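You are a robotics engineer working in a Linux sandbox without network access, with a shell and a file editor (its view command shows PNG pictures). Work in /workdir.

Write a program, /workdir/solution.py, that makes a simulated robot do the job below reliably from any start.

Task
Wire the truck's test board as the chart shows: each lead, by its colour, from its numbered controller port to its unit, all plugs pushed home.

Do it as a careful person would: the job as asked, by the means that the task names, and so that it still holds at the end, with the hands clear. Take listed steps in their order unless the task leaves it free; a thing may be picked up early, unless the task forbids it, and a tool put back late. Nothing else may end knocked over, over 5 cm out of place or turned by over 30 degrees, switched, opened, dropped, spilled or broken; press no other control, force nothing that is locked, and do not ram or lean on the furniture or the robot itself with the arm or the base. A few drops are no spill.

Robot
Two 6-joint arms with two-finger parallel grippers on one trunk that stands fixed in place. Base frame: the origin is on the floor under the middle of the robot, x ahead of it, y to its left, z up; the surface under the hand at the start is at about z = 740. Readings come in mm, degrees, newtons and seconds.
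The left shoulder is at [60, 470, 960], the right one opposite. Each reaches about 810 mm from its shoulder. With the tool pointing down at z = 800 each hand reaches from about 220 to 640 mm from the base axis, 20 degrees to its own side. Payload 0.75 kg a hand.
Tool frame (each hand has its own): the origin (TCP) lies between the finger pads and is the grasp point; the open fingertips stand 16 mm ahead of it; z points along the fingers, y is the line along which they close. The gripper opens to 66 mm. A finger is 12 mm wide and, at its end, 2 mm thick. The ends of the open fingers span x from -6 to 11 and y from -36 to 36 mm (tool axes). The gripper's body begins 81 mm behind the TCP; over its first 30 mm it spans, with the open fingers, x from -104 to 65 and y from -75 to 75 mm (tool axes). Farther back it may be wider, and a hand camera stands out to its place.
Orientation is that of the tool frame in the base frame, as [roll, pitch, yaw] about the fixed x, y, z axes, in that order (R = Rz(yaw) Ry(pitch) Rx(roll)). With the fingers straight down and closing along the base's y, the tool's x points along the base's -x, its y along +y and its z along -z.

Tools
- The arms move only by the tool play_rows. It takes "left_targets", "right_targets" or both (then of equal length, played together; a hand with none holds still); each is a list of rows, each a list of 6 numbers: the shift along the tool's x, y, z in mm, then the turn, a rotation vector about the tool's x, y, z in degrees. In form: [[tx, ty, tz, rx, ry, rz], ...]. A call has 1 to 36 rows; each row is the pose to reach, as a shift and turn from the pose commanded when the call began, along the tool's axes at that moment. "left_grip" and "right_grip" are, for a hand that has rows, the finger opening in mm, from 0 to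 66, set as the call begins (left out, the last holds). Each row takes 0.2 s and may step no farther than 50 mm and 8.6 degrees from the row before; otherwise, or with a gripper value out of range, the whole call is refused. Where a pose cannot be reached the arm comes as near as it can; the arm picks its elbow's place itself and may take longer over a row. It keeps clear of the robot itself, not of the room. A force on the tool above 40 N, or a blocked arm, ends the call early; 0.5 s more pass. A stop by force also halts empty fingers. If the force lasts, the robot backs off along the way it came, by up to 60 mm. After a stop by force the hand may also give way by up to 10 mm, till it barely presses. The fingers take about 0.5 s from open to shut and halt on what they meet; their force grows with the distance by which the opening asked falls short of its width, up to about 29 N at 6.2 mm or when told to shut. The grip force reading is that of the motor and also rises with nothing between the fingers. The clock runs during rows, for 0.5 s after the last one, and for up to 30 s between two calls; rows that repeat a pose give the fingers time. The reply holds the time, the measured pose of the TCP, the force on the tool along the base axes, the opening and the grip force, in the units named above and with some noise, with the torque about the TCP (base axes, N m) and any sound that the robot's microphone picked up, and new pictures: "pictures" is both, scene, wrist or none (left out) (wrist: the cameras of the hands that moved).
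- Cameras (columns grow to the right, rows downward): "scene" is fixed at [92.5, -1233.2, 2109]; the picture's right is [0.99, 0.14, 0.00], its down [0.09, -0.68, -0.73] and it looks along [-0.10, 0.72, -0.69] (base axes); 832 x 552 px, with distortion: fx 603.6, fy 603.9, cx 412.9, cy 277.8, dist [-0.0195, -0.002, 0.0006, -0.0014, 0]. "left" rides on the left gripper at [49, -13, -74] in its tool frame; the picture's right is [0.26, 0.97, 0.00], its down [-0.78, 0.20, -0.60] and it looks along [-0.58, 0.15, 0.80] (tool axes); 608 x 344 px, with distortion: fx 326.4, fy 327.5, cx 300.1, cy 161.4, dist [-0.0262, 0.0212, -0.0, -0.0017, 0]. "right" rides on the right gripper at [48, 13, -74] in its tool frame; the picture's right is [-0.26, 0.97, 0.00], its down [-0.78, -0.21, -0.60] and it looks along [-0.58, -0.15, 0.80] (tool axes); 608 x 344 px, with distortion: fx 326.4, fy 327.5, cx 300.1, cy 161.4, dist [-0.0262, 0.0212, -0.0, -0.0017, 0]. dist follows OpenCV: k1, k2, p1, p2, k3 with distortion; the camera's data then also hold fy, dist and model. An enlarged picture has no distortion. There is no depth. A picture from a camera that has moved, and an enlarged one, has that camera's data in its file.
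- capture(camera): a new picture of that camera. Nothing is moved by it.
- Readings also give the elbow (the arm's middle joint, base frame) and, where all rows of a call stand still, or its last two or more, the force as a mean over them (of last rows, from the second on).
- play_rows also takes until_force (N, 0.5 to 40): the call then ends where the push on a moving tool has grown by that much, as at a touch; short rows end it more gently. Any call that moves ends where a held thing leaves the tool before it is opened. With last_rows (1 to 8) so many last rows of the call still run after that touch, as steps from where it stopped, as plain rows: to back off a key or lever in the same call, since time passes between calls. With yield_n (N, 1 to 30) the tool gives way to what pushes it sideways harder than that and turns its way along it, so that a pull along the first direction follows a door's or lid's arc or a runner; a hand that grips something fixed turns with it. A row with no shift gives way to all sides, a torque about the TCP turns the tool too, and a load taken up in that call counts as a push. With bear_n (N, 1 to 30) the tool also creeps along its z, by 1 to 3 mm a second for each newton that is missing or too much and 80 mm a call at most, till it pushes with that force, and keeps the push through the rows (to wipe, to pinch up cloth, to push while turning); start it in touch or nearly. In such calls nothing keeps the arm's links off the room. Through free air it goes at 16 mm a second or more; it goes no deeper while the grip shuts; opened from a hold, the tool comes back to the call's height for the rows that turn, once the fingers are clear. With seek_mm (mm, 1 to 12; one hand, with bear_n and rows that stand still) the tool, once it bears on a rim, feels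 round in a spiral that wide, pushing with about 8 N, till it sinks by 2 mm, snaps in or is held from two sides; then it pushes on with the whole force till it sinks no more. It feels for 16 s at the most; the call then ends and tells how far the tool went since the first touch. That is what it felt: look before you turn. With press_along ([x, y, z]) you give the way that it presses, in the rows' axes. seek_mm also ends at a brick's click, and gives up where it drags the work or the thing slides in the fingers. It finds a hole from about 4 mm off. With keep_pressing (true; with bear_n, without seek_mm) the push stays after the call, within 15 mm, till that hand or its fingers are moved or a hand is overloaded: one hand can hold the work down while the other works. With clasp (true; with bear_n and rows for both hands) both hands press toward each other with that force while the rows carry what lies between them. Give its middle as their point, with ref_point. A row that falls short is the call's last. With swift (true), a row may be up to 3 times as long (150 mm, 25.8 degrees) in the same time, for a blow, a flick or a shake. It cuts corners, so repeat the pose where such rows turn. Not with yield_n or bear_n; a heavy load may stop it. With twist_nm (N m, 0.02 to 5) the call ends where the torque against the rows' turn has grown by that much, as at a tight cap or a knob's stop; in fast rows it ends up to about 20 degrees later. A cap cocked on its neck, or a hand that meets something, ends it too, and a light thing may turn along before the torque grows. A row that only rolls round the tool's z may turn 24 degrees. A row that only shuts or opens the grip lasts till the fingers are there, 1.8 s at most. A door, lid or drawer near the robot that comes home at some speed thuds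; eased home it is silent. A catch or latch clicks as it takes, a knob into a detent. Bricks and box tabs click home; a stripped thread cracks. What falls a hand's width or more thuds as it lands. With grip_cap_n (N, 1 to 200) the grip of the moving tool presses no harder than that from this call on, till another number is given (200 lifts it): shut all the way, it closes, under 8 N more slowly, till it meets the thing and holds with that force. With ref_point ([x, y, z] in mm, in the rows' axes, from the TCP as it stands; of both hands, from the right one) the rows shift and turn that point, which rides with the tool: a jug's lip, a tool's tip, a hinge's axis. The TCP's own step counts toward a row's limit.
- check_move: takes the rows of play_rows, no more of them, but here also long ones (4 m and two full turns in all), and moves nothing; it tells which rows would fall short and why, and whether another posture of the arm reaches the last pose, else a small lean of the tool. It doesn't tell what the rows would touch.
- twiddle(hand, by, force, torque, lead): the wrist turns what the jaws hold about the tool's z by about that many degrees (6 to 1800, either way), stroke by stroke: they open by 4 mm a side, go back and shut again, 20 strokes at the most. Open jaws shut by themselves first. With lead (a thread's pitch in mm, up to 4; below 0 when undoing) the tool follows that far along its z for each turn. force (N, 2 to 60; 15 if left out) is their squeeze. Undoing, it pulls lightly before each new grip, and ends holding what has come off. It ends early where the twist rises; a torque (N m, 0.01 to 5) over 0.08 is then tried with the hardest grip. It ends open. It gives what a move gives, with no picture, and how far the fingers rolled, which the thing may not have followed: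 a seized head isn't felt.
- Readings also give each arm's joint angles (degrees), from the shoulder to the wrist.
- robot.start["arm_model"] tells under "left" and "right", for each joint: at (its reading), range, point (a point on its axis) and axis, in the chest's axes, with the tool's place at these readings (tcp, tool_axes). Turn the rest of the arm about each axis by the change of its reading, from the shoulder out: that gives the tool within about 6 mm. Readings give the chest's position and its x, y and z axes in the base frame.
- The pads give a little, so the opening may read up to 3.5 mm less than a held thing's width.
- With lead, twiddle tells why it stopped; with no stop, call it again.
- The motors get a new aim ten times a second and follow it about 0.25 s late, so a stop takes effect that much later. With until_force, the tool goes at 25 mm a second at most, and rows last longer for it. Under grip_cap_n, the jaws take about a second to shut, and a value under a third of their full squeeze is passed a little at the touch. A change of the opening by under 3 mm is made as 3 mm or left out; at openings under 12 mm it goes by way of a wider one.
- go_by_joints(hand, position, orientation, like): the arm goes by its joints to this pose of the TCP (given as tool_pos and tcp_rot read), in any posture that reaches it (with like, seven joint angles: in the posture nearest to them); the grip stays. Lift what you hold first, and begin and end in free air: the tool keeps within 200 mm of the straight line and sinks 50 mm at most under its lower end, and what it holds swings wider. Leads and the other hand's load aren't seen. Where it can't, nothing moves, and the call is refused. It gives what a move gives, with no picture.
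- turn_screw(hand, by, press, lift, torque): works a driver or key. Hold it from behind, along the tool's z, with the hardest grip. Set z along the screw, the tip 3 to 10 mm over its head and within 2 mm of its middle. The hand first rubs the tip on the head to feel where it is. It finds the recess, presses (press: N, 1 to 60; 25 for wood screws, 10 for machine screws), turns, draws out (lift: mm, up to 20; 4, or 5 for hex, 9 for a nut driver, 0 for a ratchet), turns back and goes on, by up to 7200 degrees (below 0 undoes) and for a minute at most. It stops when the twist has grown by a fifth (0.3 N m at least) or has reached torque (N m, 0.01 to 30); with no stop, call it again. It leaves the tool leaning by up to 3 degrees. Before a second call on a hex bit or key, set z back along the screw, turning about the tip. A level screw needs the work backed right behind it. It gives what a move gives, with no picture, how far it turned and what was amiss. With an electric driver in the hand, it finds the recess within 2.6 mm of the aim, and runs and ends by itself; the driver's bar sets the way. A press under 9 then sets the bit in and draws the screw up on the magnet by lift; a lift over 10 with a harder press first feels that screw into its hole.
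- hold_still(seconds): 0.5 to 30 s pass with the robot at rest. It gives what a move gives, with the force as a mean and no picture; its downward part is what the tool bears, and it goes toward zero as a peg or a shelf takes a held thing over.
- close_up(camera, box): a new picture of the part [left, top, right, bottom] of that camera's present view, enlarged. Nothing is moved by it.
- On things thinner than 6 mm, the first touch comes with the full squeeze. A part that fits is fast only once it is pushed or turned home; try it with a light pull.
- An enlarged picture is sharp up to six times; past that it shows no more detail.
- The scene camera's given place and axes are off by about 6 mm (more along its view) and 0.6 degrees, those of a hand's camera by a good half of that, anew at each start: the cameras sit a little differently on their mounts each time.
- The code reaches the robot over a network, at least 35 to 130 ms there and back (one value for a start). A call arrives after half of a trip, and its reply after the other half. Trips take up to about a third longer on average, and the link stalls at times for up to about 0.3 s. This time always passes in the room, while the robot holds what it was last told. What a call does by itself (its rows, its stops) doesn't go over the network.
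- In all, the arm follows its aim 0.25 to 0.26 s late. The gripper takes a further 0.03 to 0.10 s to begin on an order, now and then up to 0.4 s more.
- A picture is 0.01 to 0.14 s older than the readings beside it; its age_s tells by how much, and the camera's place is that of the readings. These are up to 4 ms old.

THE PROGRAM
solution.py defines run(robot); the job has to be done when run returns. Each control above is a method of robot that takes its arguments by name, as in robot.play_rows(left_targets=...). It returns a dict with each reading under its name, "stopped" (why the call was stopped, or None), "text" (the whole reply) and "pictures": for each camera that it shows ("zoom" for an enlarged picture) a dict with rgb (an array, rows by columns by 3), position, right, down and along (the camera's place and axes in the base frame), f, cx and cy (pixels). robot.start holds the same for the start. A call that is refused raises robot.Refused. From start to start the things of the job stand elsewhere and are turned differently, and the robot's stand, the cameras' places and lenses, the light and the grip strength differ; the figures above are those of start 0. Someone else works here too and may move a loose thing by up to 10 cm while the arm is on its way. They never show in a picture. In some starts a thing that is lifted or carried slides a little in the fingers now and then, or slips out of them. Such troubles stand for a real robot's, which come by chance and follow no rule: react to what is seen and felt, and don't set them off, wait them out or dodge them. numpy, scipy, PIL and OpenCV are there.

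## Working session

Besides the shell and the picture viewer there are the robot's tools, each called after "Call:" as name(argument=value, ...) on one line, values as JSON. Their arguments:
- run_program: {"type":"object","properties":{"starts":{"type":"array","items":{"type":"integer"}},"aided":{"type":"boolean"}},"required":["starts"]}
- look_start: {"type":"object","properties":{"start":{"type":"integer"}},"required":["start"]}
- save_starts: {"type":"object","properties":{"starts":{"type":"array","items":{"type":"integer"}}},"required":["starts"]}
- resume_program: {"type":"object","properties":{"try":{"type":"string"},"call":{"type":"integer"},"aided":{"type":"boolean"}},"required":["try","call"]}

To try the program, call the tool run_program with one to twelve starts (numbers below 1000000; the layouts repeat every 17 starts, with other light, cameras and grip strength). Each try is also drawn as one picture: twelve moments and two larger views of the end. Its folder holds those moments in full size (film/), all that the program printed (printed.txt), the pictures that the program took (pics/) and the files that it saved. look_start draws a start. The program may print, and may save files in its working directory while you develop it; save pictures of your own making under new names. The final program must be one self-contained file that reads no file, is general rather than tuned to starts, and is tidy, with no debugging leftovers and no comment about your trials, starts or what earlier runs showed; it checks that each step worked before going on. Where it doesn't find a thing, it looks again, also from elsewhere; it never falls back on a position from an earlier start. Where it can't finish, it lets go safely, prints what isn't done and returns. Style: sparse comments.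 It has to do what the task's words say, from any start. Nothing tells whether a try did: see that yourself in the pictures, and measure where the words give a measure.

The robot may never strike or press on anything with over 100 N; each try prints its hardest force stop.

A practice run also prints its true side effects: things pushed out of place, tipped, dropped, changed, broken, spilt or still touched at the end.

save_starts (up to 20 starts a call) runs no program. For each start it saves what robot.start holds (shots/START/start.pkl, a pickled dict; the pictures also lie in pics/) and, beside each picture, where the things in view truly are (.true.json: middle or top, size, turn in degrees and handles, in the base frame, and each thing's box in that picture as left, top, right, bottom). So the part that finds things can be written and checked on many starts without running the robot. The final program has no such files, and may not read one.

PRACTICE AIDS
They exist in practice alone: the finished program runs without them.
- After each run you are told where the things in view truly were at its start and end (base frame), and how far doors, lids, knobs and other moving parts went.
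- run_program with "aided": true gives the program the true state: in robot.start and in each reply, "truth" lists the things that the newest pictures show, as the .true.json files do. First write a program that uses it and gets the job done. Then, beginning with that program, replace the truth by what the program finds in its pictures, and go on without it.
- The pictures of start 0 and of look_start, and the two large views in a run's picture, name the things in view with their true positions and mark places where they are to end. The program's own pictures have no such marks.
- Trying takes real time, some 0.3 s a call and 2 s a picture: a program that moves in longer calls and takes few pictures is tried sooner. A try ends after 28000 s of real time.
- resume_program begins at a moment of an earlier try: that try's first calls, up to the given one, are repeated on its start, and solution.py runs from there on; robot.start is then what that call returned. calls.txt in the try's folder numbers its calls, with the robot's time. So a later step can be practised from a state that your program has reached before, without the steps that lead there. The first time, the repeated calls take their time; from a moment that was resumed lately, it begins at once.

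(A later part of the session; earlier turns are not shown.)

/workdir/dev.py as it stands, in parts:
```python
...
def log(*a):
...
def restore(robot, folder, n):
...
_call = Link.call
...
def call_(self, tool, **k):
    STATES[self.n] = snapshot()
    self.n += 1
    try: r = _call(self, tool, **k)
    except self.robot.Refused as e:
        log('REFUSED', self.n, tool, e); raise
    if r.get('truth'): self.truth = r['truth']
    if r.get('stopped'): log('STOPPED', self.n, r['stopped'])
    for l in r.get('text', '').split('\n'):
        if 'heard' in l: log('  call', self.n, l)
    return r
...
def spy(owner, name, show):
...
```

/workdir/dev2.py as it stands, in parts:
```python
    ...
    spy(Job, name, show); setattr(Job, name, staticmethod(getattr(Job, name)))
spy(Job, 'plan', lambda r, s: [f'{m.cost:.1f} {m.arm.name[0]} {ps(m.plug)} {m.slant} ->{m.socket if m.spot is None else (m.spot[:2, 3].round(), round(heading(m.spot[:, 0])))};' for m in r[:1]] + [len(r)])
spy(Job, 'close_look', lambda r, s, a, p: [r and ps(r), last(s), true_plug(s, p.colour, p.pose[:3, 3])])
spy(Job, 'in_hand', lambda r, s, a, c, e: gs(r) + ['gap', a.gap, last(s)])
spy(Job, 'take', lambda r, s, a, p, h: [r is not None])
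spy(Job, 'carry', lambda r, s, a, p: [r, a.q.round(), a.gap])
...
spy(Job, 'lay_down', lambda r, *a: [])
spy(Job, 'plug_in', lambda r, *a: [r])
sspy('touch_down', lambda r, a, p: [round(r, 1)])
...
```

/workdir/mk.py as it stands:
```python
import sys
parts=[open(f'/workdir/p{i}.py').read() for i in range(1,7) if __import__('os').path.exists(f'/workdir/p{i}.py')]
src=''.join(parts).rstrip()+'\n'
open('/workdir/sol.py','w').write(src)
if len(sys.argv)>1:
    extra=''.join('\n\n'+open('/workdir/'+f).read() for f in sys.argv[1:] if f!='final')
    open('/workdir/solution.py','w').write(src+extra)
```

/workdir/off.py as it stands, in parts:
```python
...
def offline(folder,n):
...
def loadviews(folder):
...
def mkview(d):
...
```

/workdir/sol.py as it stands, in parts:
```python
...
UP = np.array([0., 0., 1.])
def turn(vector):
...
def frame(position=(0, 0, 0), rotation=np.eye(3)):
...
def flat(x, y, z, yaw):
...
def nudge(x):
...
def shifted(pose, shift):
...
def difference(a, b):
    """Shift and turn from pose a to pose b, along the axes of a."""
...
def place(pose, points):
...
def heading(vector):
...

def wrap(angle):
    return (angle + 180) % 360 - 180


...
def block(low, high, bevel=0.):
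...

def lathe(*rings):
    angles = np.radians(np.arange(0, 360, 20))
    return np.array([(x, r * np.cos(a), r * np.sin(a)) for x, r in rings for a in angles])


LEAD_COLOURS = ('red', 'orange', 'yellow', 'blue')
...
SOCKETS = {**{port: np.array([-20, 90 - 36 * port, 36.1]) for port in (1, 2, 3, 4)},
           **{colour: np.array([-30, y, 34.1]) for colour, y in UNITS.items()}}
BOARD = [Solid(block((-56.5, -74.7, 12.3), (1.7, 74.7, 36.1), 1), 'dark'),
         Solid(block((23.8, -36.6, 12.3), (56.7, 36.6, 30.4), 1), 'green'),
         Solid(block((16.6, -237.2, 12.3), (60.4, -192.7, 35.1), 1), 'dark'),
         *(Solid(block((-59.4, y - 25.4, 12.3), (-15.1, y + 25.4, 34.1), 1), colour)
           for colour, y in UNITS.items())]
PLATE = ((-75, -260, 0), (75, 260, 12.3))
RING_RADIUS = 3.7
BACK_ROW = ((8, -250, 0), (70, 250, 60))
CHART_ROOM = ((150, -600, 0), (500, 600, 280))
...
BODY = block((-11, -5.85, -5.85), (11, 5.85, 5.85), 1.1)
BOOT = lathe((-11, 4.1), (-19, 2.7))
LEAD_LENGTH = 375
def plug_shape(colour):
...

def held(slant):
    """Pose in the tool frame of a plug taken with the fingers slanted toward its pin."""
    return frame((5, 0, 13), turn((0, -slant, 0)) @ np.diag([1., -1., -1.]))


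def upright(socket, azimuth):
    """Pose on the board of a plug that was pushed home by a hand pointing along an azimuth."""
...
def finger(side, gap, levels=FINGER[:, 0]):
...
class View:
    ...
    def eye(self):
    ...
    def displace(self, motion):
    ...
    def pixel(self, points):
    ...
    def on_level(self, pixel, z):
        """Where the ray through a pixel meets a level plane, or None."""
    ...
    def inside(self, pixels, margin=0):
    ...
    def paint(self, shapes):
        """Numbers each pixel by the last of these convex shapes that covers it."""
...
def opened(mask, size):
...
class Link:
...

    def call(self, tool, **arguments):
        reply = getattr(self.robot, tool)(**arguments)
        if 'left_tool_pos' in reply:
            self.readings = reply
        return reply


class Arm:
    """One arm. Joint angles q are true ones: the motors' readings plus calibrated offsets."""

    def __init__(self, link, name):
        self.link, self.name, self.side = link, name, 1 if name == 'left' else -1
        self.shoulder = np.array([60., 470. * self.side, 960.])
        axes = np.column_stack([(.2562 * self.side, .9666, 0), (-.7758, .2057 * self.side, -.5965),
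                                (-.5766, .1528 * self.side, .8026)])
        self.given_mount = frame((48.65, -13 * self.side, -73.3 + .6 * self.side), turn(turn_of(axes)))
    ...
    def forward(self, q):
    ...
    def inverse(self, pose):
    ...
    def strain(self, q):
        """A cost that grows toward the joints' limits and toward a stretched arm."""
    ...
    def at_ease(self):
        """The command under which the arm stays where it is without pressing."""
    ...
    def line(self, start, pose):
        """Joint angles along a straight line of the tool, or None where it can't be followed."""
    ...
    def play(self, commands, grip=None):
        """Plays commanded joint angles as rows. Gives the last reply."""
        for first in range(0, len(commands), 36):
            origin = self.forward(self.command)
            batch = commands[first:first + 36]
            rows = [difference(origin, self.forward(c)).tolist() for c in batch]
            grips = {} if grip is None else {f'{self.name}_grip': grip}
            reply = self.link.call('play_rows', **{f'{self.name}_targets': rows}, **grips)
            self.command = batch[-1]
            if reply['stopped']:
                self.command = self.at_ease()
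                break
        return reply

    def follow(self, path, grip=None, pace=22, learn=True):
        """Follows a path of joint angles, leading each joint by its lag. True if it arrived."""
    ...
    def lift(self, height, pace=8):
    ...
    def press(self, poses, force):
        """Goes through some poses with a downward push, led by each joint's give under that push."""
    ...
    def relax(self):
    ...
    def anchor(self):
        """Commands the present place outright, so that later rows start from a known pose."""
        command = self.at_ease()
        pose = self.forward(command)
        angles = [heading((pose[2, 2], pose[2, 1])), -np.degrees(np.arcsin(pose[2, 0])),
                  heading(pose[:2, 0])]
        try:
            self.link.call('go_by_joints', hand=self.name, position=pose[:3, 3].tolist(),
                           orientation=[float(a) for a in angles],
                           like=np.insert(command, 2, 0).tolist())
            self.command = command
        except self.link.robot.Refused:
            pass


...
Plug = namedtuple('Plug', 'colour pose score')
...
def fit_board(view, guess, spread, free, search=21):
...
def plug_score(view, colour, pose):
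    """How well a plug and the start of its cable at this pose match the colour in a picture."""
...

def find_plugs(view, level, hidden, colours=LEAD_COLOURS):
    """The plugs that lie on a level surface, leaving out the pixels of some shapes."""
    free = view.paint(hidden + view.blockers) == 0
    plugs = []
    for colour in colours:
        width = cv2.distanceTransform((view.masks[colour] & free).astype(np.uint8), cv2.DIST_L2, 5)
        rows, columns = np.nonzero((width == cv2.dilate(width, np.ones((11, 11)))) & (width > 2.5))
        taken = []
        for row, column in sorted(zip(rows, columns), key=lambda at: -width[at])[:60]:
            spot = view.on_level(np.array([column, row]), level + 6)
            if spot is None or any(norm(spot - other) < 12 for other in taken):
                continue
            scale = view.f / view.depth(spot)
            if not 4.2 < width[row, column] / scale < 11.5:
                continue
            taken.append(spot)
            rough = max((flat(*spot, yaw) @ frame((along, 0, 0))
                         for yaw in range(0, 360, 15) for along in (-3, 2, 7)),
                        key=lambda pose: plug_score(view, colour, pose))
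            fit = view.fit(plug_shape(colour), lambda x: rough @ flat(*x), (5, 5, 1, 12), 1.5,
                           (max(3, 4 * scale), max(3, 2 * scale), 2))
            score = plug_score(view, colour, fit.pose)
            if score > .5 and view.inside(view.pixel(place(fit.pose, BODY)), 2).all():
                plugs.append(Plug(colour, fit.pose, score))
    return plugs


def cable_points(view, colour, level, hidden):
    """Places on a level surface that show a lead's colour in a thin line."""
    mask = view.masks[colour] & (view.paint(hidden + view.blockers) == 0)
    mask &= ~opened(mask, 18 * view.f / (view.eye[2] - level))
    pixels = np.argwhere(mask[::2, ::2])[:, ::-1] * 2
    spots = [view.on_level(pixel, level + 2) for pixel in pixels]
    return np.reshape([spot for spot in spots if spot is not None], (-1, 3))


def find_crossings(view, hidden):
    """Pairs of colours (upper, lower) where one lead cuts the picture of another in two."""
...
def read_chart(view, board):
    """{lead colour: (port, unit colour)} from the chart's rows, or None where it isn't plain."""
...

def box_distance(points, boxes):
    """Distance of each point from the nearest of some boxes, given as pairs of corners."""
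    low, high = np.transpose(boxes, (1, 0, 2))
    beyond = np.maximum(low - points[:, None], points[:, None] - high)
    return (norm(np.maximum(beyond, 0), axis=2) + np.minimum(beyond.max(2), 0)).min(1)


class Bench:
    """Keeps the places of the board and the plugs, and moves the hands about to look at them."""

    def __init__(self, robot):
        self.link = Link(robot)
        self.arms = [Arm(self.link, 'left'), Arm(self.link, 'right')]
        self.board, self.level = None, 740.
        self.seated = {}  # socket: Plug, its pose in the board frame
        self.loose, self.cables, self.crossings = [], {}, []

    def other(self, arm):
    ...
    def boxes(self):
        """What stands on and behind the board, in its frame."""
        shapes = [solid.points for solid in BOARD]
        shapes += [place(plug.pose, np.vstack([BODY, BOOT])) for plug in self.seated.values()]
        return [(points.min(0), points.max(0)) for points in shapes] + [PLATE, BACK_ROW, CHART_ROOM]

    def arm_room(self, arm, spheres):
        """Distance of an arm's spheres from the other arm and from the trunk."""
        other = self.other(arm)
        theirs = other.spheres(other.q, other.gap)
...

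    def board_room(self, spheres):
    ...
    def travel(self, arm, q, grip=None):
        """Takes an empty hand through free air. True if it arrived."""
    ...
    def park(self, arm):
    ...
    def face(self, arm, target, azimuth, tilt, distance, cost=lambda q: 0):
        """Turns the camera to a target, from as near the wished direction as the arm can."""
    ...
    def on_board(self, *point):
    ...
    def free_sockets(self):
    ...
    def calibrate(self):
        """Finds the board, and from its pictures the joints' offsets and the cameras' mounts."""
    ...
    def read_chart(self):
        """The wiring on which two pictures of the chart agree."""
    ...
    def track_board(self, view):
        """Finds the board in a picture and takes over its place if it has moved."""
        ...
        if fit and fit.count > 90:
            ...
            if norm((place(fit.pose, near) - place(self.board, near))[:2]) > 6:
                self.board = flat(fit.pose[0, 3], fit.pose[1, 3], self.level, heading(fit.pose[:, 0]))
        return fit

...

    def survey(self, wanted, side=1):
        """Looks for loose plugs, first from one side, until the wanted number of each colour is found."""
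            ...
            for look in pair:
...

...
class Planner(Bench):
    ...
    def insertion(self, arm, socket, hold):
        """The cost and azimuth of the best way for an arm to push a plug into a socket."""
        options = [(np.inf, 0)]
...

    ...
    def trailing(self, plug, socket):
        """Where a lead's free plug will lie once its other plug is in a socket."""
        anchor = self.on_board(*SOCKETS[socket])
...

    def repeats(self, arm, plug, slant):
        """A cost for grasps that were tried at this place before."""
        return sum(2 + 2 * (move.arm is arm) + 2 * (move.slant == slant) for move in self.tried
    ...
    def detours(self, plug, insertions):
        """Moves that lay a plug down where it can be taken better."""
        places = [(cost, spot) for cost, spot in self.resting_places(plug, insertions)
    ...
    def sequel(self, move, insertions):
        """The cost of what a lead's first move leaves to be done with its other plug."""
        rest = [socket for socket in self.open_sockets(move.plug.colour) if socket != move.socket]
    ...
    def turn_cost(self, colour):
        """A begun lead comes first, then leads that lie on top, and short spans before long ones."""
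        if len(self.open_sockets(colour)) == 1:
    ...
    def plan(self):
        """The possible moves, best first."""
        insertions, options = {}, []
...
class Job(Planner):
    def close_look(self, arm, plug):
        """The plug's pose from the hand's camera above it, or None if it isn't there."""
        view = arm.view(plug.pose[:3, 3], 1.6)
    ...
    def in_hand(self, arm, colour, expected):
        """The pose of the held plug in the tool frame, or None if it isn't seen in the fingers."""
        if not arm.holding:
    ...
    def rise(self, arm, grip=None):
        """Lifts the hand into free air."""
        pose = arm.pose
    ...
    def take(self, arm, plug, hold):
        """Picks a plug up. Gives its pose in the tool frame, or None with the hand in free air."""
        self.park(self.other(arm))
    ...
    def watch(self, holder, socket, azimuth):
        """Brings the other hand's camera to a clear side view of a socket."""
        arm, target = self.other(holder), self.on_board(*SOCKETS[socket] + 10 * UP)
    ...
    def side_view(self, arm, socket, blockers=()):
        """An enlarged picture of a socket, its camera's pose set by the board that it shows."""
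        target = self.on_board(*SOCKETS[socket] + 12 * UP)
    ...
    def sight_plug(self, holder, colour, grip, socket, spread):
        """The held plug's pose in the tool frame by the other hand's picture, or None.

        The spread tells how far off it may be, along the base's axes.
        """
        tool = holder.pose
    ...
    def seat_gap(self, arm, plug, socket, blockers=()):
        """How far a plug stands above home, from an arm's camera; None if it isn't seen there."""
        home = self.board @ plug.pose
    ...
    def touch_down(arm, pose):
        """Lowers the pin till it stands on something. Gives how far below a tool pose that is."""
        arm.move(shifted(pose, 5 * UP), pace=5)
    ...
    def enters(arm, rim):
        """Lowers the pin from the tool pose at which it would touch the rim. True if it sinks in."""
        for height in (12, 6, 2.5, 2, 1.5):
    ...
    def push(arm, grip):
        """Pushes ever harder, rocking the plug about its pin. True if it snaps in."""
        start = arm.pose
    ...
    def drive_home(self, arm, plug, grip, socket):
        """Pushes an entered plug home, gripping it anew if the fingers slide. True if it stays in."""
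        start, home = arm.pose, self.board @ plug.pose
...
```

View /workdir/v/b.png

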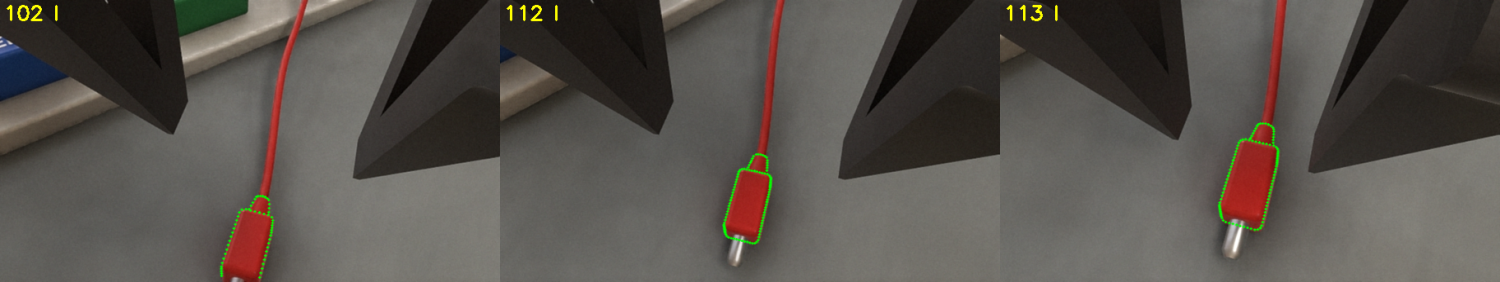

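```bash
cd /workdir && mkdir -p old/v22 && cp p[1-6].py dev*.py old/v22/ && python - <<'EOF'
import re
def sub(path, old, new, count=1):
    s=open(path).read()
    assert s.count(old)>=1, (path, old[:60])
    open(path,'w').write(s.replace(old,new,count))
def between(path, a, b, new):
    s=open(path).read(); i=s.index(a); j=s.index(b,i) if b else len(s)
    open(path,'w').write(s[:i]+new+s[j:])

# ---- p3
between('p3.py','    def call(self, tool','class Arm:','''    def call(self, tool, **arguments):
        try:
            reply = getattr(self.robot, tool)(**arguments)
        except self.robot.Refused as refusal:
            return {'stopped': 'refused', 'text': str(refusal)}
        if 'left_tool_pos' in reply:
            self.readings = reply
        return reply


''')
sub('p3.py','''                self.command = self.at_ease()
                break''','''                self.command = self.at_ease()
                self.anchor()
                break''')
between('p3.py','        try:\n            self.link.call(\'go_by_joints\'',None,'''        reply = self.link.call('go_by_joints', hand=self.name, position=pose[:3, 3].tolist(),
                               orientation=[float(a) for a in angles],
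                               like=np.insert(command, 2, 0).tolist())
        if reply['stopped'] != 'refused':
            self.command = command


''')

# ---- p1
sub('p1.py','''PLATE = ((-75''','''PLATE = ((-75''')
sub('p1.py','''def lathe(*rings):''','''def bounds(points, margin=0):
    return points.min(0) - margin, points.max(0) + margin


def box_distance(points, boxes):
    """Distance of each point from the nearest of some boxes, given as pairs of corners."""
    low, high = np.transpose(boxes, (1, 0, 2))
    beyond = np.maximum(low - points[:, None], points[:, None] - high)
    return (norm(np.maximum(beyond, 0), axis=2) + np.minimum(beyond.max(2), 0)).min(1)


def lathe(*rings):''')
sub('p1.py','''RING_RADIUS = 3.7
''','''SUPPORTS = [bounds(solid.points) for solid in BOARD] + [PLATE]
RING_RADIUS = 3.7
''')
between('p5.py','def box_distance','class Bench','')

# ---- p4
between('p4.py','def find_plugs(','def cable_points','''def resting_spot(view, pixel, board):
    """Where a plug that shows at a pixel would lie, on the table or on the board; None if nowhere."""
    top, foot = (view.on_level(pixel, board[2, 3] + height) for height in (44, 6))
    if foot is None:
        return None
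    ray = place(inv(board), np.linspace(top, foot, 39))
    spot = ray[np.r_[box_distance(ray[:-1], SUPPORTS) < 5.5, True].argmax()]
    return place(board, spot) if spot[0] < 130 else None


def fit_plug(view, colour, rough, spread, step, reaches):
    """A plug's pose; the spread tells how far off it may be along the base's axes and about its own."""
    def where(x):
        return shifted(rough @ frame(rotation=turn(x[3:])), x[:3])

    return view.fit(plug_shape(colour), where, spread, step, reaches, search=0)


def find_plugs(view, colour, board, hidden):
    """The loose plugs of a colour, leaving out the pixels of some shapes."""
    mask = view.masks[colour] & (view.paint(hidden + view.blockers) == 0)
    width = cv2.distanceTransform(mask.astype(np.uint8), cv2.DIST_L2, 5)
    rows, columns = np.nonzero((width == cv2.dilate(width, np.ones((11, 11)))) & (width > 2.5))
    plugs, taken = [], []
    for row, column in sorted(zip(rows, columns), key=lambda at: -width[at])[:60]:
        spot = resting_spot(view, np.array([column, row]), board)
        if spot is None or any(norm(spot - other) < 12 for other in taken):
            continue
        scale = view.f / view.depth(spot)
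        if not 4.2 < width[row, column] / scale < 11.5:
            continue
        taken.append(spot)
        perched = spot[2] > board[2, 3] + 7
        rough = max((flat(*spot, yaw) @ nudge((0, 0, 0, 0, pitch, 0)) @ frame((along, 0, 0))
                     for yaw in range(0, 360, 15) for along in (-3, 2, 7)
                     for pitch in ((0, 25, 50, -25) if perched else (0,))),
                    key=lambda pose: plug_score(view, colour, pose))
        spread = (6, 6, 5, 15, 12, 12) if perched else (5, 5, 1, .1, .1, 12)
        pose = fit_plug(view, colour, rough, spread, 1.5, (max(3, 4 * scale), max(3, 2 * scale), 2)).pose
        score = plug_score(view, colour, pose)
        if score > .5 and view.inside(view.pixel(place(pose, BODY)), 2).all():
            plugs.append(Plug(colour, pose, score - .15 * perched))
    return plugs


''')
sub('p4.py',', reaches, search=0)',', reaches)')
sub('p4.py','''def cable_points(view, colour, level, hidden):
    """Places on a level surface that show a lead's colour in a thin line."""
    mask = view.masks[colour] & (view.paint(hidden + view.blockers) == 0)
    mask &= ~opened(mask, 18 * view.f / (view.eye[2] - level))
''','''def cable_mask(view, colour, hidden, depth):
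    """Pixels of a lead's colour, without the patches that are too wide for a lead at some depth."""
    mask = view.masks[colour] & (view.paint(hidden + view.blockers) == 0)
    return mask & ~opened(view.masks[colour], 18 * view.f / depth)


def cable_points(view, colour, level, hidden):
    """Places on a level surface that show a lead's colour."""
    mask = cable_mask(view, colour, hidden, view.eye[2] - level)
''')

# ---- p5
sub('p5.py','''        self.loose, self.cables, self.crossings = [], {}, []
''','''        self.loose, self.missed, self.cables, self.crossings = [], [], {}, []
''')
between('p5.py','        shapes = [solid.points for solid in BOARD]','    def arm_room','''        plugs = [bounds(place(plug.pose, np.vstack([BODY, BOOT]))) for plug in self.seated.values()]
        return SUPPORTS + plugs + [BACK_ROW, CHART_ROOM]

''')
between('p5.py','    def survey(self',None,'''    def perched(self, plug):
        return plug.pose[2, 3] > self.level + 12

    def plugs_in(self, view, colour):
        """The loose plugs of a colour in a picture, leaving out the board's parts of that colour."""
        alike = [bounds(solid.points, 3) for solid in BOARD if solid.colour == colour]
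        alike += [bounds(place(plug.pose, BODY), 4) for plug in self.seated.values() if plug.colour == colour]
        alike += [BACK_ROW] * (colour in ('red', 'orange'))
        return find_plugs(view, colour, self.board, [place(self.board, block(*box)) for box in alike])

    def survey(self, wanted, side=1):
        """Looks for loose plugs, first from one side, until the wanted number of each colour is found."""
        found, self.crossings = [], []
        self.cables = {colour: np.zeros((0, 3)) for colour in LEAD_COLOURS}
        piled = sum(count > 0 for count in wanted.values()) > 1
        back = self.board[0, 3]
        middle = (back + 180) / 2
        looks = [[(middle, 40, -90, -15, 380), (middle, 230, 90, -25, 400)],
                 [(middle + 130, 280, 90, -25, 380), (middle - 60, 140, -90, -25, 300)],
                 [(back - 90, 40, 0, -10, 300), (back - 90, 190, 0, -10, 300), (back, 120, -45, -15, 330)],
                 [(middle + 60, 120, 0, -10, 300), (middle, 450, 90, -20, 380)]]
        for group, arm in itertools.product(looks, self.arms[::side]):
            self.park(self.other(arm))
            for look in group:
                x, y, azimuth, tilt, distance = look
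                if not self.face(arm, (x, y * arm.side, self.level), azimuth * arm.side, tilt, distance):
                    continue
                views = [arm.view()]
                self.track_board(views[0])
                if piled and look == looks[0][0]:
                    views += [arm.view((x, along * arm.side, self.level), 2.5) for along in (150, 50, -50)]
                    self.crossings += [c for view in views[1:] for c in find_crossings(view, self.hidden())]
                for view, colour in itertools.product(views, [c for c in LEAD_COLOURS if self.lacks(c)]):
                    found += self.plugs_in(view, colour)
                    self.cables[colour] = np.vstack(
                        [self.cables[colour], cable_points(view, colour, self.level, self.hidden())])
                self.loose = self.likeliest(found)
                if all(sum(plug.colour == colour for plug in self.loose) >= count
                       for colour, count in wanted.items()) and (not piled or arm.side != side):
                    return

    def lacks(self, colour):
        """How many of a lead's plugs are still loose."""
        return 2 - sum(plug.colour == colour for plug in self.seated.values())

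    def likeliest(self, found):
        """Of the plugs seen, the best ones that the leads can account for."""
        loose = []
        for plug in sorted(found, key=lambda plug: -plug.score):
            ends = [self.board @ other.pose for other in self.seated.values() if other.colour == plug.colour]
            ends += [other.pose for other in loose if other.colour == plug.colour]
            if (len(ends) < 2 and all(20 < norm((end - plug.pose)[:3, 3]) < LEAD_LENGTH for end in ends)
                    and sum(coincide(plug, other) for other in self.missed) < 3):
                loose.append(plug._replace(pose=levelled(plug.pose)))
        return loose


''')
sub('p5.py','''class Bench:''','''def coincide(plug, other):
    return plug.colour == other.colour and norm((plug.pose - other.pose)[:3, 3]) < 15


class Bench:''')
sub('p1.py','''def wrap(angle):''','''def levelled(pose):
    return flat(*pose[:3, 3], heading(pose[:, 0]))


def wrap(angle):''')
sub('p5.py','''self.board = flat(fit.pose[0, 3], fit.pose[1, 3], self.level, heading(fit.pose[:, 0]))''','''self.board = shifted(levelled(fit.pose), (self.level - fit.pose[2, 3]) * UP)''')
EOF
cat > p6.py <<'EOF'
# ---------------------------------------------------------------- choosing the next move

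Move = namedtuple('Move', 'cost arm plug style socket spot')
SLANTS = {28: 0, 22: .6, 34: .6, 17: 2.5}  # slant of the fingers to the plug: its cost
OPEN = 26
SLACK_REACH = 270  # how far from its socket the free plug of a lead comes to lie


class Planner(Bench):

    def __init__(self, robot):
        super().__init__(robot)
        self.wiring, self.tried = {}, []

    def open_sockets(self, colour):
        return [socket for socket in self.wiring[colour] if socket not in self.seated]

    def clutter(self, plug):
        """0 where a plug lies clear, 1 where another lead crosses it, 2 where one runs along it."""
        grade = 0
        for colour, points in self.cables.items():
            x, y, _ = place(inv(plug.pose), points).T
            near = (np.abs(x) < 12) & (np.abs(y) < OPEN / 2 + 4)
            if colour != plug.colour and near.sum() > 1:
                grade = max(grade, 1 + (np.ptp(x[near]) > 14))
        return grade

    def grasp_pose(self, arm, plug, hold):
        """The tool pose for a grasp, raised a little where the board is in the way; None if it won't do."""
        for rise in (0, 2, 4, 6) if self.perched(plug) else (0,):
            tool = shifted(plug.pose @ inv(hold), rise * UP)
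            q = arm.inverse(tool)
            if arm.strain(q) < np.inf and self.board_room(arm.spheres(q, OPEN)) > 1.5:
                return tool
        return None

    def grasp_cost(self, arm, plug, hold):
        tool = self.grasp_pose(arm, plug, hold)
        if tool is None:
            return np.inf
        q = arm.inverse(tool)
        spheres = arm.spheres(q, OPEN)
        cost = arm.strain(q) + arm.strain(arm.inverse(shifted(tool, 100 * UP)))
        cost += tool[2, 3] - (plug.pose @ inv(hold))[2, 3]
        for other in self.loose:
            if other.colour != plug.colour:
                local = place(inv(other.pose), spheres[:, :3])
                apart = box_distance(local, [((-19, -6, -6), (21, 6, 6))]) - spheres[:, 3]
                cost += 6 * (apart.min() < 2)
        return cost + 2 * max(0, 1 - self.board_room(spheres) / 20) + (0, 2, 8)[self.clutter(plug)]

    def insertion(self, arm, socket, hold):
        """The cost and azimuth of the best way for an arm to push a plug into a socket."""
        options = [(np.inf, 0)]
        for azimuth in range(-48, 49, 12):
            home = self.board @ upright(socket, azimuth)
            q = arm.inverse(home @ inv(hold))
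            cost = arm.strain(q) + arm.strain(arm.inverse(self.lead_in(home) @ inv(hold)))
            if cost < np.inf:
                spheres = arm.spheres(q, 20)
                room = self.board_room(spheres[spheres[:, 2] > home[2, 3] - 2])
                if room > 3 and self.board_room(spheres) > 0:
                    options.append((cost + abs(azimuth + 10 * arm.side) / 40, azimuth))
        return min(options)

    @staticmethod
    def lead_in(home):
        return home @ frame((-38, 0, 65))

    def trailing(self, plug, socket):
        """Where a lead's free plug will lie once its other plug is in a socket."""
        anchor = self.on_board(*SOCKETS[socket])
        away = (plug.pose[:3, 3] - anchor)[:2]
        spot = anchor[:2] + away * min(norm(away) + 40, SLACK_REACH) / norm(away)
        swing = -np.sign(away[1]) * np.clip((norm(away) - 340) / 4, -25, 0)
        return plug._replace(pose=flat(*spot, self.level + 6, heading(away) + swing))

    def repeats(self, arm, plug, style):
        """A cost for grasps that were tried at this place before."""
        return sum(2 + 2 * (move.arm is arm) + 2 * (move.style == style)
                   for move in self.tried if coincide(move.plug, plug))

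    def direct_moves(self, plug, insertions, sockets):
        for arm, (slant, cost), socket in itertools.product(self.arms, SLANTS.items(), sockets):
            if (arm, slant, socket) not in insertions:
                insertions[arm, slant, socket] = self.insertion(arm, socket, held(slant))[0]
            cost += insertions[arm, slant, socket] + self.repeats(arm, plug, (slant,))
            if cost < np.inf:
                cost += self.grasp_cost(arm, plug, held(slant))
            if cost < np.inf:
                yield Move(cost, arm, plug, (slant,), socket, None)

    def resting_places(self, plug, insertions):
        """Places on the table within the lead's reach from which a plug can be plugged in, by cost."""
        sockets = self.open_sockets(plug.colour)
        anchors = [self.on_board(*SOCKETS[s]) for s in self.wiring[plug.colour] if s not in sockets]
        anchors += [mate.pose[:3, 3] for mate in self.loose if mate.colour == plug.colour and mate is not plug]
        anchor = anchors[0] if anchors else place(plug.pose, (-SLACK_REACH, 0, 0))
        places = []
        for azimuth in range(0, 360, 10):
            spot = flat(*anchor[:2], self.level + 6, azimuth) @ frame((SLACK_REACH, 0, 0))
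            x, y, _ = place(inv(self.board), spot[:3, 3])
            if spot[0, 3] > 255 and x < -115 and -330 < spot[1, 3] < 240:
                onward = self.direct_moves(plug._replace(pose=spot), insertions, sockets)
                cost = min((move.cost for move in onward), default=np.inf)
                places.append((cost + norm((spot - plug.pose)[:3, 3]) / 150, spot))
        return sorted((item for item in places if item[0] < np.inf), key=lambda item: item[0])

    def detours(self, plug, insertions):
        """Moves that lay a plug down where it can be taken better."""
        places = [(cost, spot) for cost, spot in self.resting_places(plug, insertions)
                  if norm((spot - plug.pose)[:3, 3]) > 30]
        styles = itertools.product((28, 14, 0, -14, -28), (0, -25, 25), (0, 180))
        for style, arm in itertools.product(styles, self.arms):
            taking = self.grasp_cost(arm, plug, held(*style)) + self.repeats(arm, plug, style)
            taking += abs(style[0] - 14) / 20 + abs(style[1]) / 8 + style[2] / 90
            for cost, spot in places * bool(taking < np.inf):
                cost += 8 + taking + self.grasp_cost(arm, plug._replace(pose=spot), held(*style))
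                if cost < np.inf:
                    yield Move(cost - 20 * self.perched(plug), arm, plug, style, None, spot)

    def sequel(self, move, insertions):
        """The cost of what a lead's first move leaves to be done with its other plug."""
        rest = [socket for socket in self.open_sockets(move.plug.colour) if socket != move.socket]
        for mate in self.loose:
            if mate.colour == move.plug.colour and mate is not move.plug and len(rest) == 1:
                mate = mate if self.perched(mate) else self.trailing(mate, move.socket)
                x, y, _ = place(inv(self.board), mate.pose[:3, 3])
                cramped = np.clip((x + 135) / 10, 0, 12) + max(0, abs(y) - 270) / 20
                return min([12] + [m.cost for m in self.direct_moves(mate, insertions, rest)]) + cramped
        return 15

    def turn_cost(self, colour):
        """A begun lead comes first, then leads that lie on top, and short spans before long ones."""
        if self.lacks(colour) == 1:
            return -40
        buried = sum(self.crossings.count((upper, colour)) > self.crossings.count((colour, upper))
                     for upper in self.wiring if self.lacks(upper))
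        port, unit = self.wiring[colour]
        return 20 * buried + norm(SOCKETS[port] - SOCKETS[unit]) / 30

    def plan(self):
        """The possible moves, best first."""
        insertions, options = {}, []
        for plug in self.loose:
            sockets = [] if self.perched(plug) else self.open_sockets(plug.colour)
            moves = list(self.direct_moves(plug, insertions, sockets))
            if min((move.cost for move in moves), default=np.inf) > 14:
                moves += self.detours(plug, insertions)
            sequels = {}
            for move in moves:
                if move.socket not in sequels:
                    sequels[move.socket] = self.sequel(move, insertions) + self.turn_cost(plug.colour)
                options.append(move._replace(cost=move.cost + sequels[move.socket]))
        return sorted(options, key=lambda move: move.cost)

    def next_move(self, side):
        """Looks at the leads, ever more widely, till there is something to do. None if there isn't."""
        wanted = {colour: self.lacks(colour) for colour in self.wiring}
        begun = {colour: 1 for colour in wanted if wanted[colour] == 1}
        for counts in (begun or wanted, wanted, dict.fromkeys(wanted, np.inf)):
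            self.survey(counts, side)
            moves = self.plan()
            if moves:
                return moves[0]
            side = -side
        return None


# ---------------------------------------------------------------- taking and carrying a plug

class Handler(Planner):

    def close_look(self, arm, plug):
        """The plug's pose from the hand's camera above it, or None if it isn't there."""
        view = arm.view(plug.pose[:3, 3], 1.6)
        found = [other for other in self.plugs_in(view, plug.colour) if norm((other.pose - plug.pose)[:3, 3]) < 30]
        if not found:
            self.missed.append(plug)
            return None
        self.cables = {colour: cable_points(view, colour, self.level, self.hidden()) for colour in LEAD_COLOURS}
        plug = max(found, key=lambda other: other.score)
        spread = (5, 5, 5, 15, 10, 8) if self.perched(plug) else (3, 3, 1.5, 1, 3, 5)
        return plug._replace(pose=levelled(fit_plug(view, plug.colour, plug.pose, spread, 1, (6, 4, 3)).pose))

    def in_hand(self, arm, colour, expected):
        """The pose of the held plug in the tool frame, or None if it isn't seen in the fingers."""
        if not arm.holding:
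            return None
        view = arm.view(place(arm.pose, expected[:3, 3]), 1.8)
        view.blockers = [place(view.tool, finger(-arm.side, arm.gap))]
        fits = [view.fit(plug_shape(colour), lambda x: view.tool @ expected @ frame((along, 0, 0)) @ nudge(x),
                         (4, .7, 1.5, 1, 3, 1), 1, (12, 7, 4, 3), search=24) for along in (0, -7, 7)]
        best = max(fits, key=lambda fit: fit.count)
        return inv(view.tool) @ best.pose if best.support > .5 else None

    @staticmethod
    def well_held(grip, hold):
        if grip is None:
            return False
        along, _, across, _, slant, _ = difference(hold, grip)
        return abs(along) < 7 and abs(across) < 6.5 and abs(slant) < 14

    def pinches(self, arm, colour, grip):
        """Lifts the held plug. True if another lead stays as near to the camera as the plug."""
        riding = True
        for height in (30, 35):
            arm.lift(height, pace=16)
            view = arm.view(place(arm.pose, grip[:3, 3]), 1.8)
            depth = view.depth(place(view.tool, grip[:3, 3]))
            hidden = self.hidden() + [place(view.tool @ grip, BODY)]
            riding &= np.array([opened(cable_mask(view, other, hidden, depth), 3.2 * view.f / depth)
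                                for other in LEAD_COLOURS if other != colour])
        return riding.sum() * (depth / view.f) ** 2 > 35

    def rise(self, arm):
        """Lifts the hand into free air."""
        pose = arm.pose
        for inward in (0, .1, .25):
            shift = (arm.shoulder - pose[:3, 3]) * inward
            shift[2] = max(0, self.level + 190 - pose[2, 3])
            if arm.move(shifted(pose, shift)):
                return

    def approach(self, arm, plug, hold):
        """Brings the open fingers over a plug. Gives the plug as seen from there, or None."""
        self.park(self.other(arm))
        tool = self.grasp_pose(arm, plug, hold)
        above = [arm.inverse(shifted(tool, UP * (self.level + height - tool[2, 3]))) for height in (185, 150, 115)]
        if not any(self.travel(arm, q, 66) for q in above if arm.strain(q) < np.inf):
            return None
        for height, gap in ((60, 44), (28, OPEN + 6)):
            tool = plug.pose @ inv(hold)
            ahead = tool[:3, 0] * (1, 1, 0) * max(0, .45 - tool[2, 0])
            if not arm.move(shifted(tool, height * (UP + ahead)), gap):
                return None
            plug = self.close_look(arm, plug)
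            if plug is None or self.grasp_pose(arm, plug, hold) is None:
                return None
        return plug

    def take(self, arm, plug, hold, exact):
        """Picks a plug up. Gives its pose in the tool frame, or None with the hand in free air."""
        plug = self.approach(arm, plug, hold)
        if plug:
            tool = self.grasp_pose(arm, plug, hold)
            crowded = self.clutter(plug) > 0 or self.perched(plug)
            arm.move(shifted(tool, 12 * UP), OPEN, pace=8)
            for rise in (2, 4, 5.5) if self.clutter(plug) else (0,):
                arm.move(shifted(tool, rise * UP), pace=5, learn=False)
                arm.grip(0)
                grasped, grip = arm.pose, None
                if arm.gap > 3:
                    arm.lift(15)
                    grip = inv(grasped) @ plug.pose
                    if exact:
                        grip = self.in_hand(arm, plug.colour, hold @ frame((0, 0, tool[2, 3] - grasped[2, 3])))
                        grip = grip if self.well_held(grip, hold) else None
                    if grip is not None and not (crowded and self.pinches(arm, plug.colour, grip)):
                        return grip
                    arm.move(grasped, pace=8, learn=False)
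                arm.grip(OPEN)
                if grip is None:
                    break
                arm.lift(8)
        self.rise(arm)
        return None

    def carry(self, arm, pose):
        """Lifts a held plug and swings it to a tool pose. True if it arrived."""
        def room(path):
            return min(min(self.board_room(spheres), (spheres[:, 2] - spheres[:, 3]).min() - self.level - 8, 12)
                       for spheres in (arm.spheres(q, 12) for q in path[1:]))

        arm.lift(self.level + 95 - arm.pose[2, 3], pace=22)
        path = max((arm.swing(arm.q, arm.inverse(pose), rise) for rise in (15, 45, 80, 120)), key=room)
        return room(path) > 5 and arm.follow(path, pace=18)

    def lay_down(self, arm, spots, hold):
        """Puts a held plug on the first of some places that the hand gets to, and clears the hand."""
        self.park(self.other(arm))
        for spot in spots:
            tool = self.grasp_pose(arm, Plug(None, spot, 1), hold)
            if arm.gap > 3 and tool is not None and self.carry(arm, shifted(tool, 60 * UP)):
                arm.move(shifted(tool, 3 * UP), pace=12, learn=False)
                break
        arm.grip(OPEN)
        self.rise(arm)


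# ---------------------------------------------------------------- plugging in

class Job(Handler):

    def __init__(self, robot):
        super().__init__(robot)
        self.holders = {}  # socket: the arm that pushed its plug, and that plug's pose in the tool frame

    def watch(self, holder, socket, azimuth):
        """Brings the other hand's camera to a clear side view of a socket."""
        arm, target = self.other(holder), self.on_board(*SOCKETS[socket] + 10 * UP)
        spheres = holder.spheres(holder.q, 12)
        spheres = spheres[norm(spheres[:, :3] - target, axis=1) > 45]

        def blocked(q):
            ray = np.linspace(target, (arm.forward(q) @ arm.mount)[:3, 3], 30)[2:]
            past = (norm(ray[:, None] - spheres[:, :3], axis=2) - spheres[:, 3]).min()
            past = min(past, self.board_room(np.c_[ray, np.zeros(len(ray))]))
            return max(0, 16 - past) / 2

        return self.face(arm, target, azimuth, 10, 340, blocked)

    def side_view(self, arm, socket, blockers=()):
        """An enlarged picture of a socket, its camera's pose set by the board that it shows."""
        target = self.on_board(*SOCKETS[socket] + 12 * UP)
        view = arm.view(target, min(5, norm(target - (arm.pose @ arm.mount)[:3, 3]) / 115))
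        own, view.blockers = view.blockers, view.blockers + list(blockers)
        fit = fit_board(view, self.board, .6, self.free_sockets(), search=36)
        if fit.support < .35:
            return None
        view.blockers = own
        view.displace(self.board @ inv(fit.pose))
        return view

    def sight_plug(self, holder, colour, grip, socket, spread):
        """The held plug's pose in the tool frame by the other hand's picture, or None.

        The spread tells how far off it may be, along the base's axes.
        """
        tool = holder.pose
        fingers = [place(tool, finger(side, holder.gap)) for side in (1, -1)]
        view = self.side_view(self.other(holder), socket, fingers + [place(tool @ grip, BODY)])
        if view is None:
            return None
        view.blockers.append(min(fingers, key=lambda points: norm(points.mean(0) - view.eye)))
        fit = fit_plug(view, colour, tool @ grip, (*spread, 1, 4, .1), 1, (7, 5, 3, 3), search=30)
        return inv(tool) @ fit.pose if fit.support > .5 else None

    def seat_gap(self, arm, plug, socket, blockers=()):
        """How far a plug stands above home, from an arm's camera; None if it isn't seen there."""
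        home = self.board @ plug.pose
        view = self.side_view(arm, socket, [place(home, BODY), *blockers])
        if view is None:
            return None
        view.blockers += sorted(blockers, key=lambda points: norm(points.mean(0) - view.eye))[:1]
        fits = [fit_plug(view, plug.colour, shifted(home, gap * UP), (.4, .4, 3, 15, 2, 2), 1, (8, 5, 3, 3))
                for gap in (0, 3, 6, 9)]
        best = max(fits, key=lambda fit: fit.count)
        return best.pose[2, 3] - home[2, 3] if best.support > .5 else None

    @staticmethod
    def touch_down(arm, pose):
        """Lowers the pin till it stands on something. Gives how far below a tool pose that is."""
        arm.move(shifted(pose, 5 * UP), pace=5)
        for _ in range(4):
            before = arm.pose
            arm.press([shifted(pose, (before[2, 3] - pose[2, 3] - 2) * UP)], 4)
            if before[2, 3] - arm.pose[2, 3] < 1.5:
                break
        return pose[2, 3] - arm.pose[2, 3]

    @staticmethod
    def enters(arm, rim):
        """Lowers the pin from the tool pose at which it would touch the rim. True if it sinks in."""
        for height in (12, 6, 2.5, 2, 1.5):
            if height > 2 or norm((arm.pose - rim)[:2, 3]) > .8:
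                arm.move(shifted(rim, height * UP), pace=max(2, height / 2.5))
        arm.move(shifted(rim, -1.3 * UP), pace=2, learn=False)
        for force in (3.5, 7):
            arm.press([shifted(arm.pose, -UP)], force)
        return arm.holding and rim[2, 3] - arm.pose[2, 3] > 2

    @staticmethod
    def push(arm, grip):
        """Pushes ever harder, rocking the plug about its pin. True if it snaps in."""
        start = arm.pose
        pin = frame(place(start @ grip, (16, 0, 0)))
        cone = [3.5 * turn((0, 0, azimuth))[0] for azimuth in range(0, 361, 30)] + [np.zeros(3)]
        snapped = False
        for force in (10, 14, 14, 18, 21, 24, 27):
            level = frame((0, 0, arm.pose[2, 3] - start[2, 3] - 1))
            leans = cone if force > 10 else cone[-1:]
            reply = arm.press([level @ pin @ frame(rotation=turn(lean)) @ inv(pin) @ start for lean in leans], force)
            snapped = any(sound in reply['text'] for sound in ('snap', 'click'))
            if snapped or reply['stopped'] or arm.pose[2, 3] < start[2, 3] - 9:
                break
        arm.relax()
        return snapped

    def drive_home(self, arm, plug, grip, socket):
        """Pushes an entered plug home, gripping it anew if the fingers slide. True if it stays in."""
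        start, home = arm.pose, self.board @ plug.pose
        for _ in range(3):
            if self.push(arm, grip):
                return True
            fingers = [place(arm.pose, finger(side, arm.gap)) for side in (1, -1)]
            gap = self.seat_gap(self.other(arm), plug, socket, fingers)
            if gap is None or gap > 4.5:
                return False
            if gap < .8:
                break
            arm.grip(18)
            arm.move(shifted(start, (home[2, 3] + gap + 1 - (start @ grip)[2, 3]) * UP), pace=3)
            arm.grip(0)
        return True

    def plug_in(self, arm, plug, grip, socket):
        """Takes a held plug from the lead-in to home. Gives its pose in the tool frame, or None.

        The pin first touches down beside the socket: that gives its height, and with the
        height known the side view gives its place.
        """
        rim = shifted(self.board @ plug.pose, 10 * UP)
        arm.move(shifted(rim, 14 * UP) @ inv(grip), pace=12)
        for angle in (75, 105, 55):
            self.watch(arm, socket, heading(-rim[:3, 2]) + angle * arm.side)
            seen = self.sight_plug(arm, plug.colour, grip, socket, (2.5, 2.5, 1))
            if not arm.holding:
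                break
            if seen is None:
                before = self.board
                self.track_board(self.other(arm).view())
                if self.board is not before:
                    break
                continue
            grip = seen
            sunk = self.touch_down(arm, shifted(rim, -9 * self.board[:3, 0]) @ inv(grip))
            grip = inv(arm.pose) @ shifted(arm.pose @ grip, sunk * UP)
            for _ in range(3):
                seen = self.sight_plug(arm, plug.colour, grip, socket, (2.5, 2.5, .2))
                arm.relax()
                arm.lift(14)
                if seen is None or not arm.holding:
                    break
                grip = seen
                if self.enters(arm, rim @ inv(grip)):
                    if self.drive_home(arm, plug, grip, socket):
                        return grip
                    break
            arm.relax()
            arm.lift((rim @ inv(grip))[2, 3] + 14 - arm.pose[2, 3])
            grip = self.in_hand(arm, plug.colour, grip)
            if not self.well_held(grip, held(28)):
                break
        return None

    @staticmethod
    def way_out(tool, home):
        """Tool poses by which the open fingers draw back from a standing plug."""
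        return [shifted(tool, home[:3, 2] * back + up * UP) for back, up in ((12, 4), (60, 26), (100, 56))]

    def let_go(self, arm, home):
        arm.grip(22)
        for pose, pace in zip(self.way_out(arm.pose, home), (6, 14, 18)):
            arm.move(pose, pace=pace)

    def press_again(self, socket, gap):
        """Takes hold of a plug that stands proud and pushes it once more."""
        plug, (arm, grip) = self.seated[socket], self.holders[socket]
        home = self.board @ plug.pose
        tool = shifted(home, gap * UP) @ inv(grip)
        way = self.way_out(tool, home)[::-1]
        self.park(self.other(arm))
        if self.travel(arm, arm.inverse(shifted(way[0], 90 * UP)), 22):
            if all(arm.move(pose, pace=pace) for pose, pace in zip(way + [tool], (18, 14, 10, 4))):
                arm.grip(0)
                if arm.holding:
                    self.push(arm, grip)
            self.let_go(arm, home)
            self.rise(arm)

    def inspect(self, socket):
        """How far a plug stands above home: the least of some views, or None if none shows it."""
        arm, gaps = self.arms[int(SOCKETS[socket][1] < 0)], []
        self.park(self.other(arm))
        for azimuth in (-50, 0, -90, 40):
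            if self.face(arm, self.on_board(*SOCKETS[socket]), azimuth * arm.side, 20, 300):
                gaps += [self.seat_gap(arm, self.seated[socket], socket)]
                gaps = [gap for gap in gaps if gap is not None]
                if gaps and (gaps[-1] < HOME or len(gaps) == 2):
                    break
        return min(gaps, default=None)

    def confirm(self, socket):
        """Checks a plug by sight and pushes it again if need be. One that isn't there counts as loose."""
        for chances in (2, 1, 0):
            gap = self.inspect(socket)
            if gap is None:
                del self.seated[socket]
            if gap is None or gap < HOME or not chances:
                return gap is not None and gap < HOME
            self.press_again(socket, gap)

    def perform(self, move):
        """Takes a plug to its socket and pushes it home, or else lays it on the table."""
        arm, colour, socket, hold = move.arm, move.plug.colour, move.socket, held(*move.style)
        self.tried.append(move)
        grip = self.take(arm, move.plug, hold, exact=socket is not None)
        if grip is None:
            return
        if socket is not None:
            cost, azimuth = min(self.insertion(arm, socket, grip), self.insertion(arm, socket, hold))
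            plug = Plug(colour, upright(socket, azimuth), 1)
            home = self.board @ plug.pose
            if cost < np.inf and self.carry(arm, self.lead_in(home) @ inv(grip)):
                seen = self.in_hand(arm, colour, grip)
                grip = grip if seen is None else seen
                grip = self.plug_in(arm, plug, grip, socket) if arm.holding and self.well_held(grip, hold) else None
                if grip is not None:
                    self.let_go(arm, home)
                    self.seated[socket], self.holders[socket] = plug, (arm, grip)
                    gap = self.seat_gap(self.other(arm), plug, socket)
                    self.park(self.other(arm))
                    self.rise(arm)
                    if gap is None or gap > HOME:
                        self.confirm(socket)
                    return
        spots = [move.spot] if socket is None else []
        self.lay_down(arm, spots + [spot for _, spot in self.resting_places(move.plug, {})] + [move.plug.pose], hold)

    def wire(self):
        """Plugs in all leads. Gives the sockets that aren't done."""
        side, doubtful = 1, []
        for _ in range(MOST_MOVES):
            if not self.free_sockets():
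                doubtful = [socket for socket in sorted(SOCKETS, key=lambda s: SOCKETS[s][1]) if not self.confirm(socket)]
            move = self.next_move(side) if self.free_sockets() else None
            if move is None:
                break
            self.perform(move)
            side = move.arm.side
        return [socket for socket in SOCKETS if socket in doubtful or socket not in self.seated]

    def work(self):
        """Does the job. Gives what isn't done."""
        if not any(self.calibrate() for _ in range(3)):
            return ['the test board was not found, so no lead is plugged in']
        self.wiring = self.read_chart()
        if not self.wiring:
            return ['the chart could not be read, so no lead is plugged in']
        undone = self.wire()
        return [f'the {colour} lead is not home in ' + (f'port {socket}' if socket == ends[0] else f'the {socket} unit')
                for colour, ends in self.wiring.items() for socket in ends if socket in undone]


def run(robot):
    job = Job(robot)
    for failure in job.work():
        print('Not done:', failure)
    for arm in job.arms:
        job.park(arm)
EOF
python - <<'EOF'
def sub(path, old, new, count=1):
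    s=open(path).read()
    assert s.count(old)>=1, (path, old[:60])
    open(path,'w').write(s.replace(old,new,count))
sub('p6.py',"class Job(Handler):","HOME = 1.5  # the most that a plug which is home seems to stand proud\nMOST_MOVES = 24\n\n\nclass Job(Handler):")
sub('p4.py',"def fit_plug(view, colour, rough, spread, step, reaches):","def fit_plug(view, colour, rough, spread, step, reaches, search=0):")
sub('p4.py',"where, spread, step, reaches)","where, spread, step, reaches, search)")
sub('p1.py','''def held(slant):
    """Pose in the tool frame of a plug taken with the fingers slanted toward its pin."""
    return frame((5, 0, 13), turn((0, -slant, 0)) @ np.diag([1., -1., -1.]))''','''def held(slant, lean=0, swivel=0):
    """Pose in the tool frame of a plug taken with the fingers slanted toward its pin."""
    axes = turn((0, -slant, 0)) @ turn((180 + lean, 0, 0)) @ turn((0, 0, swivel))
    return frame((5, 0, 13), axes)''')
sub('dev2.py',"{m.slant}","{m.style}")
sub('dev2.py',"lambda r, s, a, p, h: [r is not None]","lambda r, s, a, p, h, **k: [r is not None]")
sub('dev2.py',"spy(Job, 'plug_in', lambda r, *a: [r])","spy(Job, 'plug_in', lambda r, *a: [r is not None])\nspy(Job, 'pinches', lambda r, *a: [r])\nspy(Job, 'inspect', lambda r, s, k: [k, r])\nspy(Job, 'press_again', lambda r, s, *a: a)")
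sub('dev.py','''    try: r = _call(self, tool, **k)
    except self.robot.Refused as e:
        log('REFUSED', self.n, tool, e); raise
''','''    r = _call(self, tool, **k)
    if r.get('stopped') == 'refused': log('REFUSED', self.n, tool, r['text'])
''')
EOF
python mk.py dev.py dev2.py; python -c "
from sol import *
np.set_printoptions(precision=3,suppress=True)
h=held(28); print(h, (inv(h))[:3,0])"
```

```text
[[ 0.883 -0.     0.469  5.   ]
 [ 0.    -1.    -0.     0.   ]
 [ 0.469  0.    -0.883 13.   ]
 [ 0.     0.     0.     1.   ]] [ 0.883 -0.     0.469]
```

```bash
cd /workdir && cat > e4.py <<'EOF'
def _run(robot):
    job = restore(robot, '022_start5', 474); job.tried = []
    for a in job.arms: a.anchor(); job.rise(a)
    print(job.wire())
    for a in job.arms: job.park(a)
EOF
python mk.py dev.py dev2.py e4.py && cat > t1.py <<'EOF'
exec(open('off.py').read())
job=offline('022_start5',486); job.tried=[]
V=loadviews('022_start5'); found=[]
for k in (69,70,71,85,131,132,133):
    v=mkview(V[k]); t=time.time()
    for c in LEAD_COLOURS:
        P=job.plugs_in(v,c); found+=P
        for p in P: print('   ',k,'pitch',round(np.degrees(np.arcsin(-p.pose[2,0]))))
    print(k,round(time.time()-t,1))
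job.loose=job.likeliest(found); t=time.time()
for m in job.plan()[:3]: print(m.cost,m.arm.name,m.style)
print(time.time()-t)
EOF
python t1.py
```

```text
[0 v0] find_plugs red(383,182,744 95 s0.86) red(412,-161,744 -84 s0.80)
    69 pitch 0
    69 pitch 0
[0 v0] find_plugs yellow(484,-91,751 164 s0.63) yellow(379,76,744 159 s0.87)
    69 pitch 23
    69 pitch 0
69 0.4
[0 v1] find_plugs red(384,183,744 96 s0.93)
    70 pitch 0
70 0.1
[0 v2] find_plugs yellow(379,78,744 158 s0.90)
    71 pitch 0
71 0.1
[0 v3] find_plugs red(384,183,744 95 s0.85) red(413,-160,744 -84 s0.80)
    85 pitch 0
    85 pitch 0
[0 v3] find_plugs yellow(483,-93,755 -166 s0.69)
    85 pitch 47
85 0.3
131 0.1
132 0.3
[0 v6] find_plugs yellow(484,-95,752 -167 s0.68)
    133 pitch 46
133 0.2
[0 v6] plan -21.6 l yellow(379,78,744 158 s0.90) (17,) ->green; 2
-21.598075212934 left (17,)
-20.12769772358099 left (22,)
0.04856061935424805
```

```bash
cd /workdir && sed -i 's/(69,70,71,85,131,132,133)/(131,132,133)/' t1.py && python t1.py
```

```text
131 0.1
132 0.3
[0 v2] find_plugs yellow(484,-95,752 -167 s0.68)
    133 pitch 46
133 0.3
[0 v2] plan -26.0 r yellow(484,-95,752 -167 s0.68) (-14, 0, 0) ->(array([278.,  43.]), 170); 44
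-25.996860174683064 right (-14, 0, 0)
-25.387913735003213 right (14, 0, 180)
-25.178319495515908 right (-14, 0, 0)
0.32227325439453125
```

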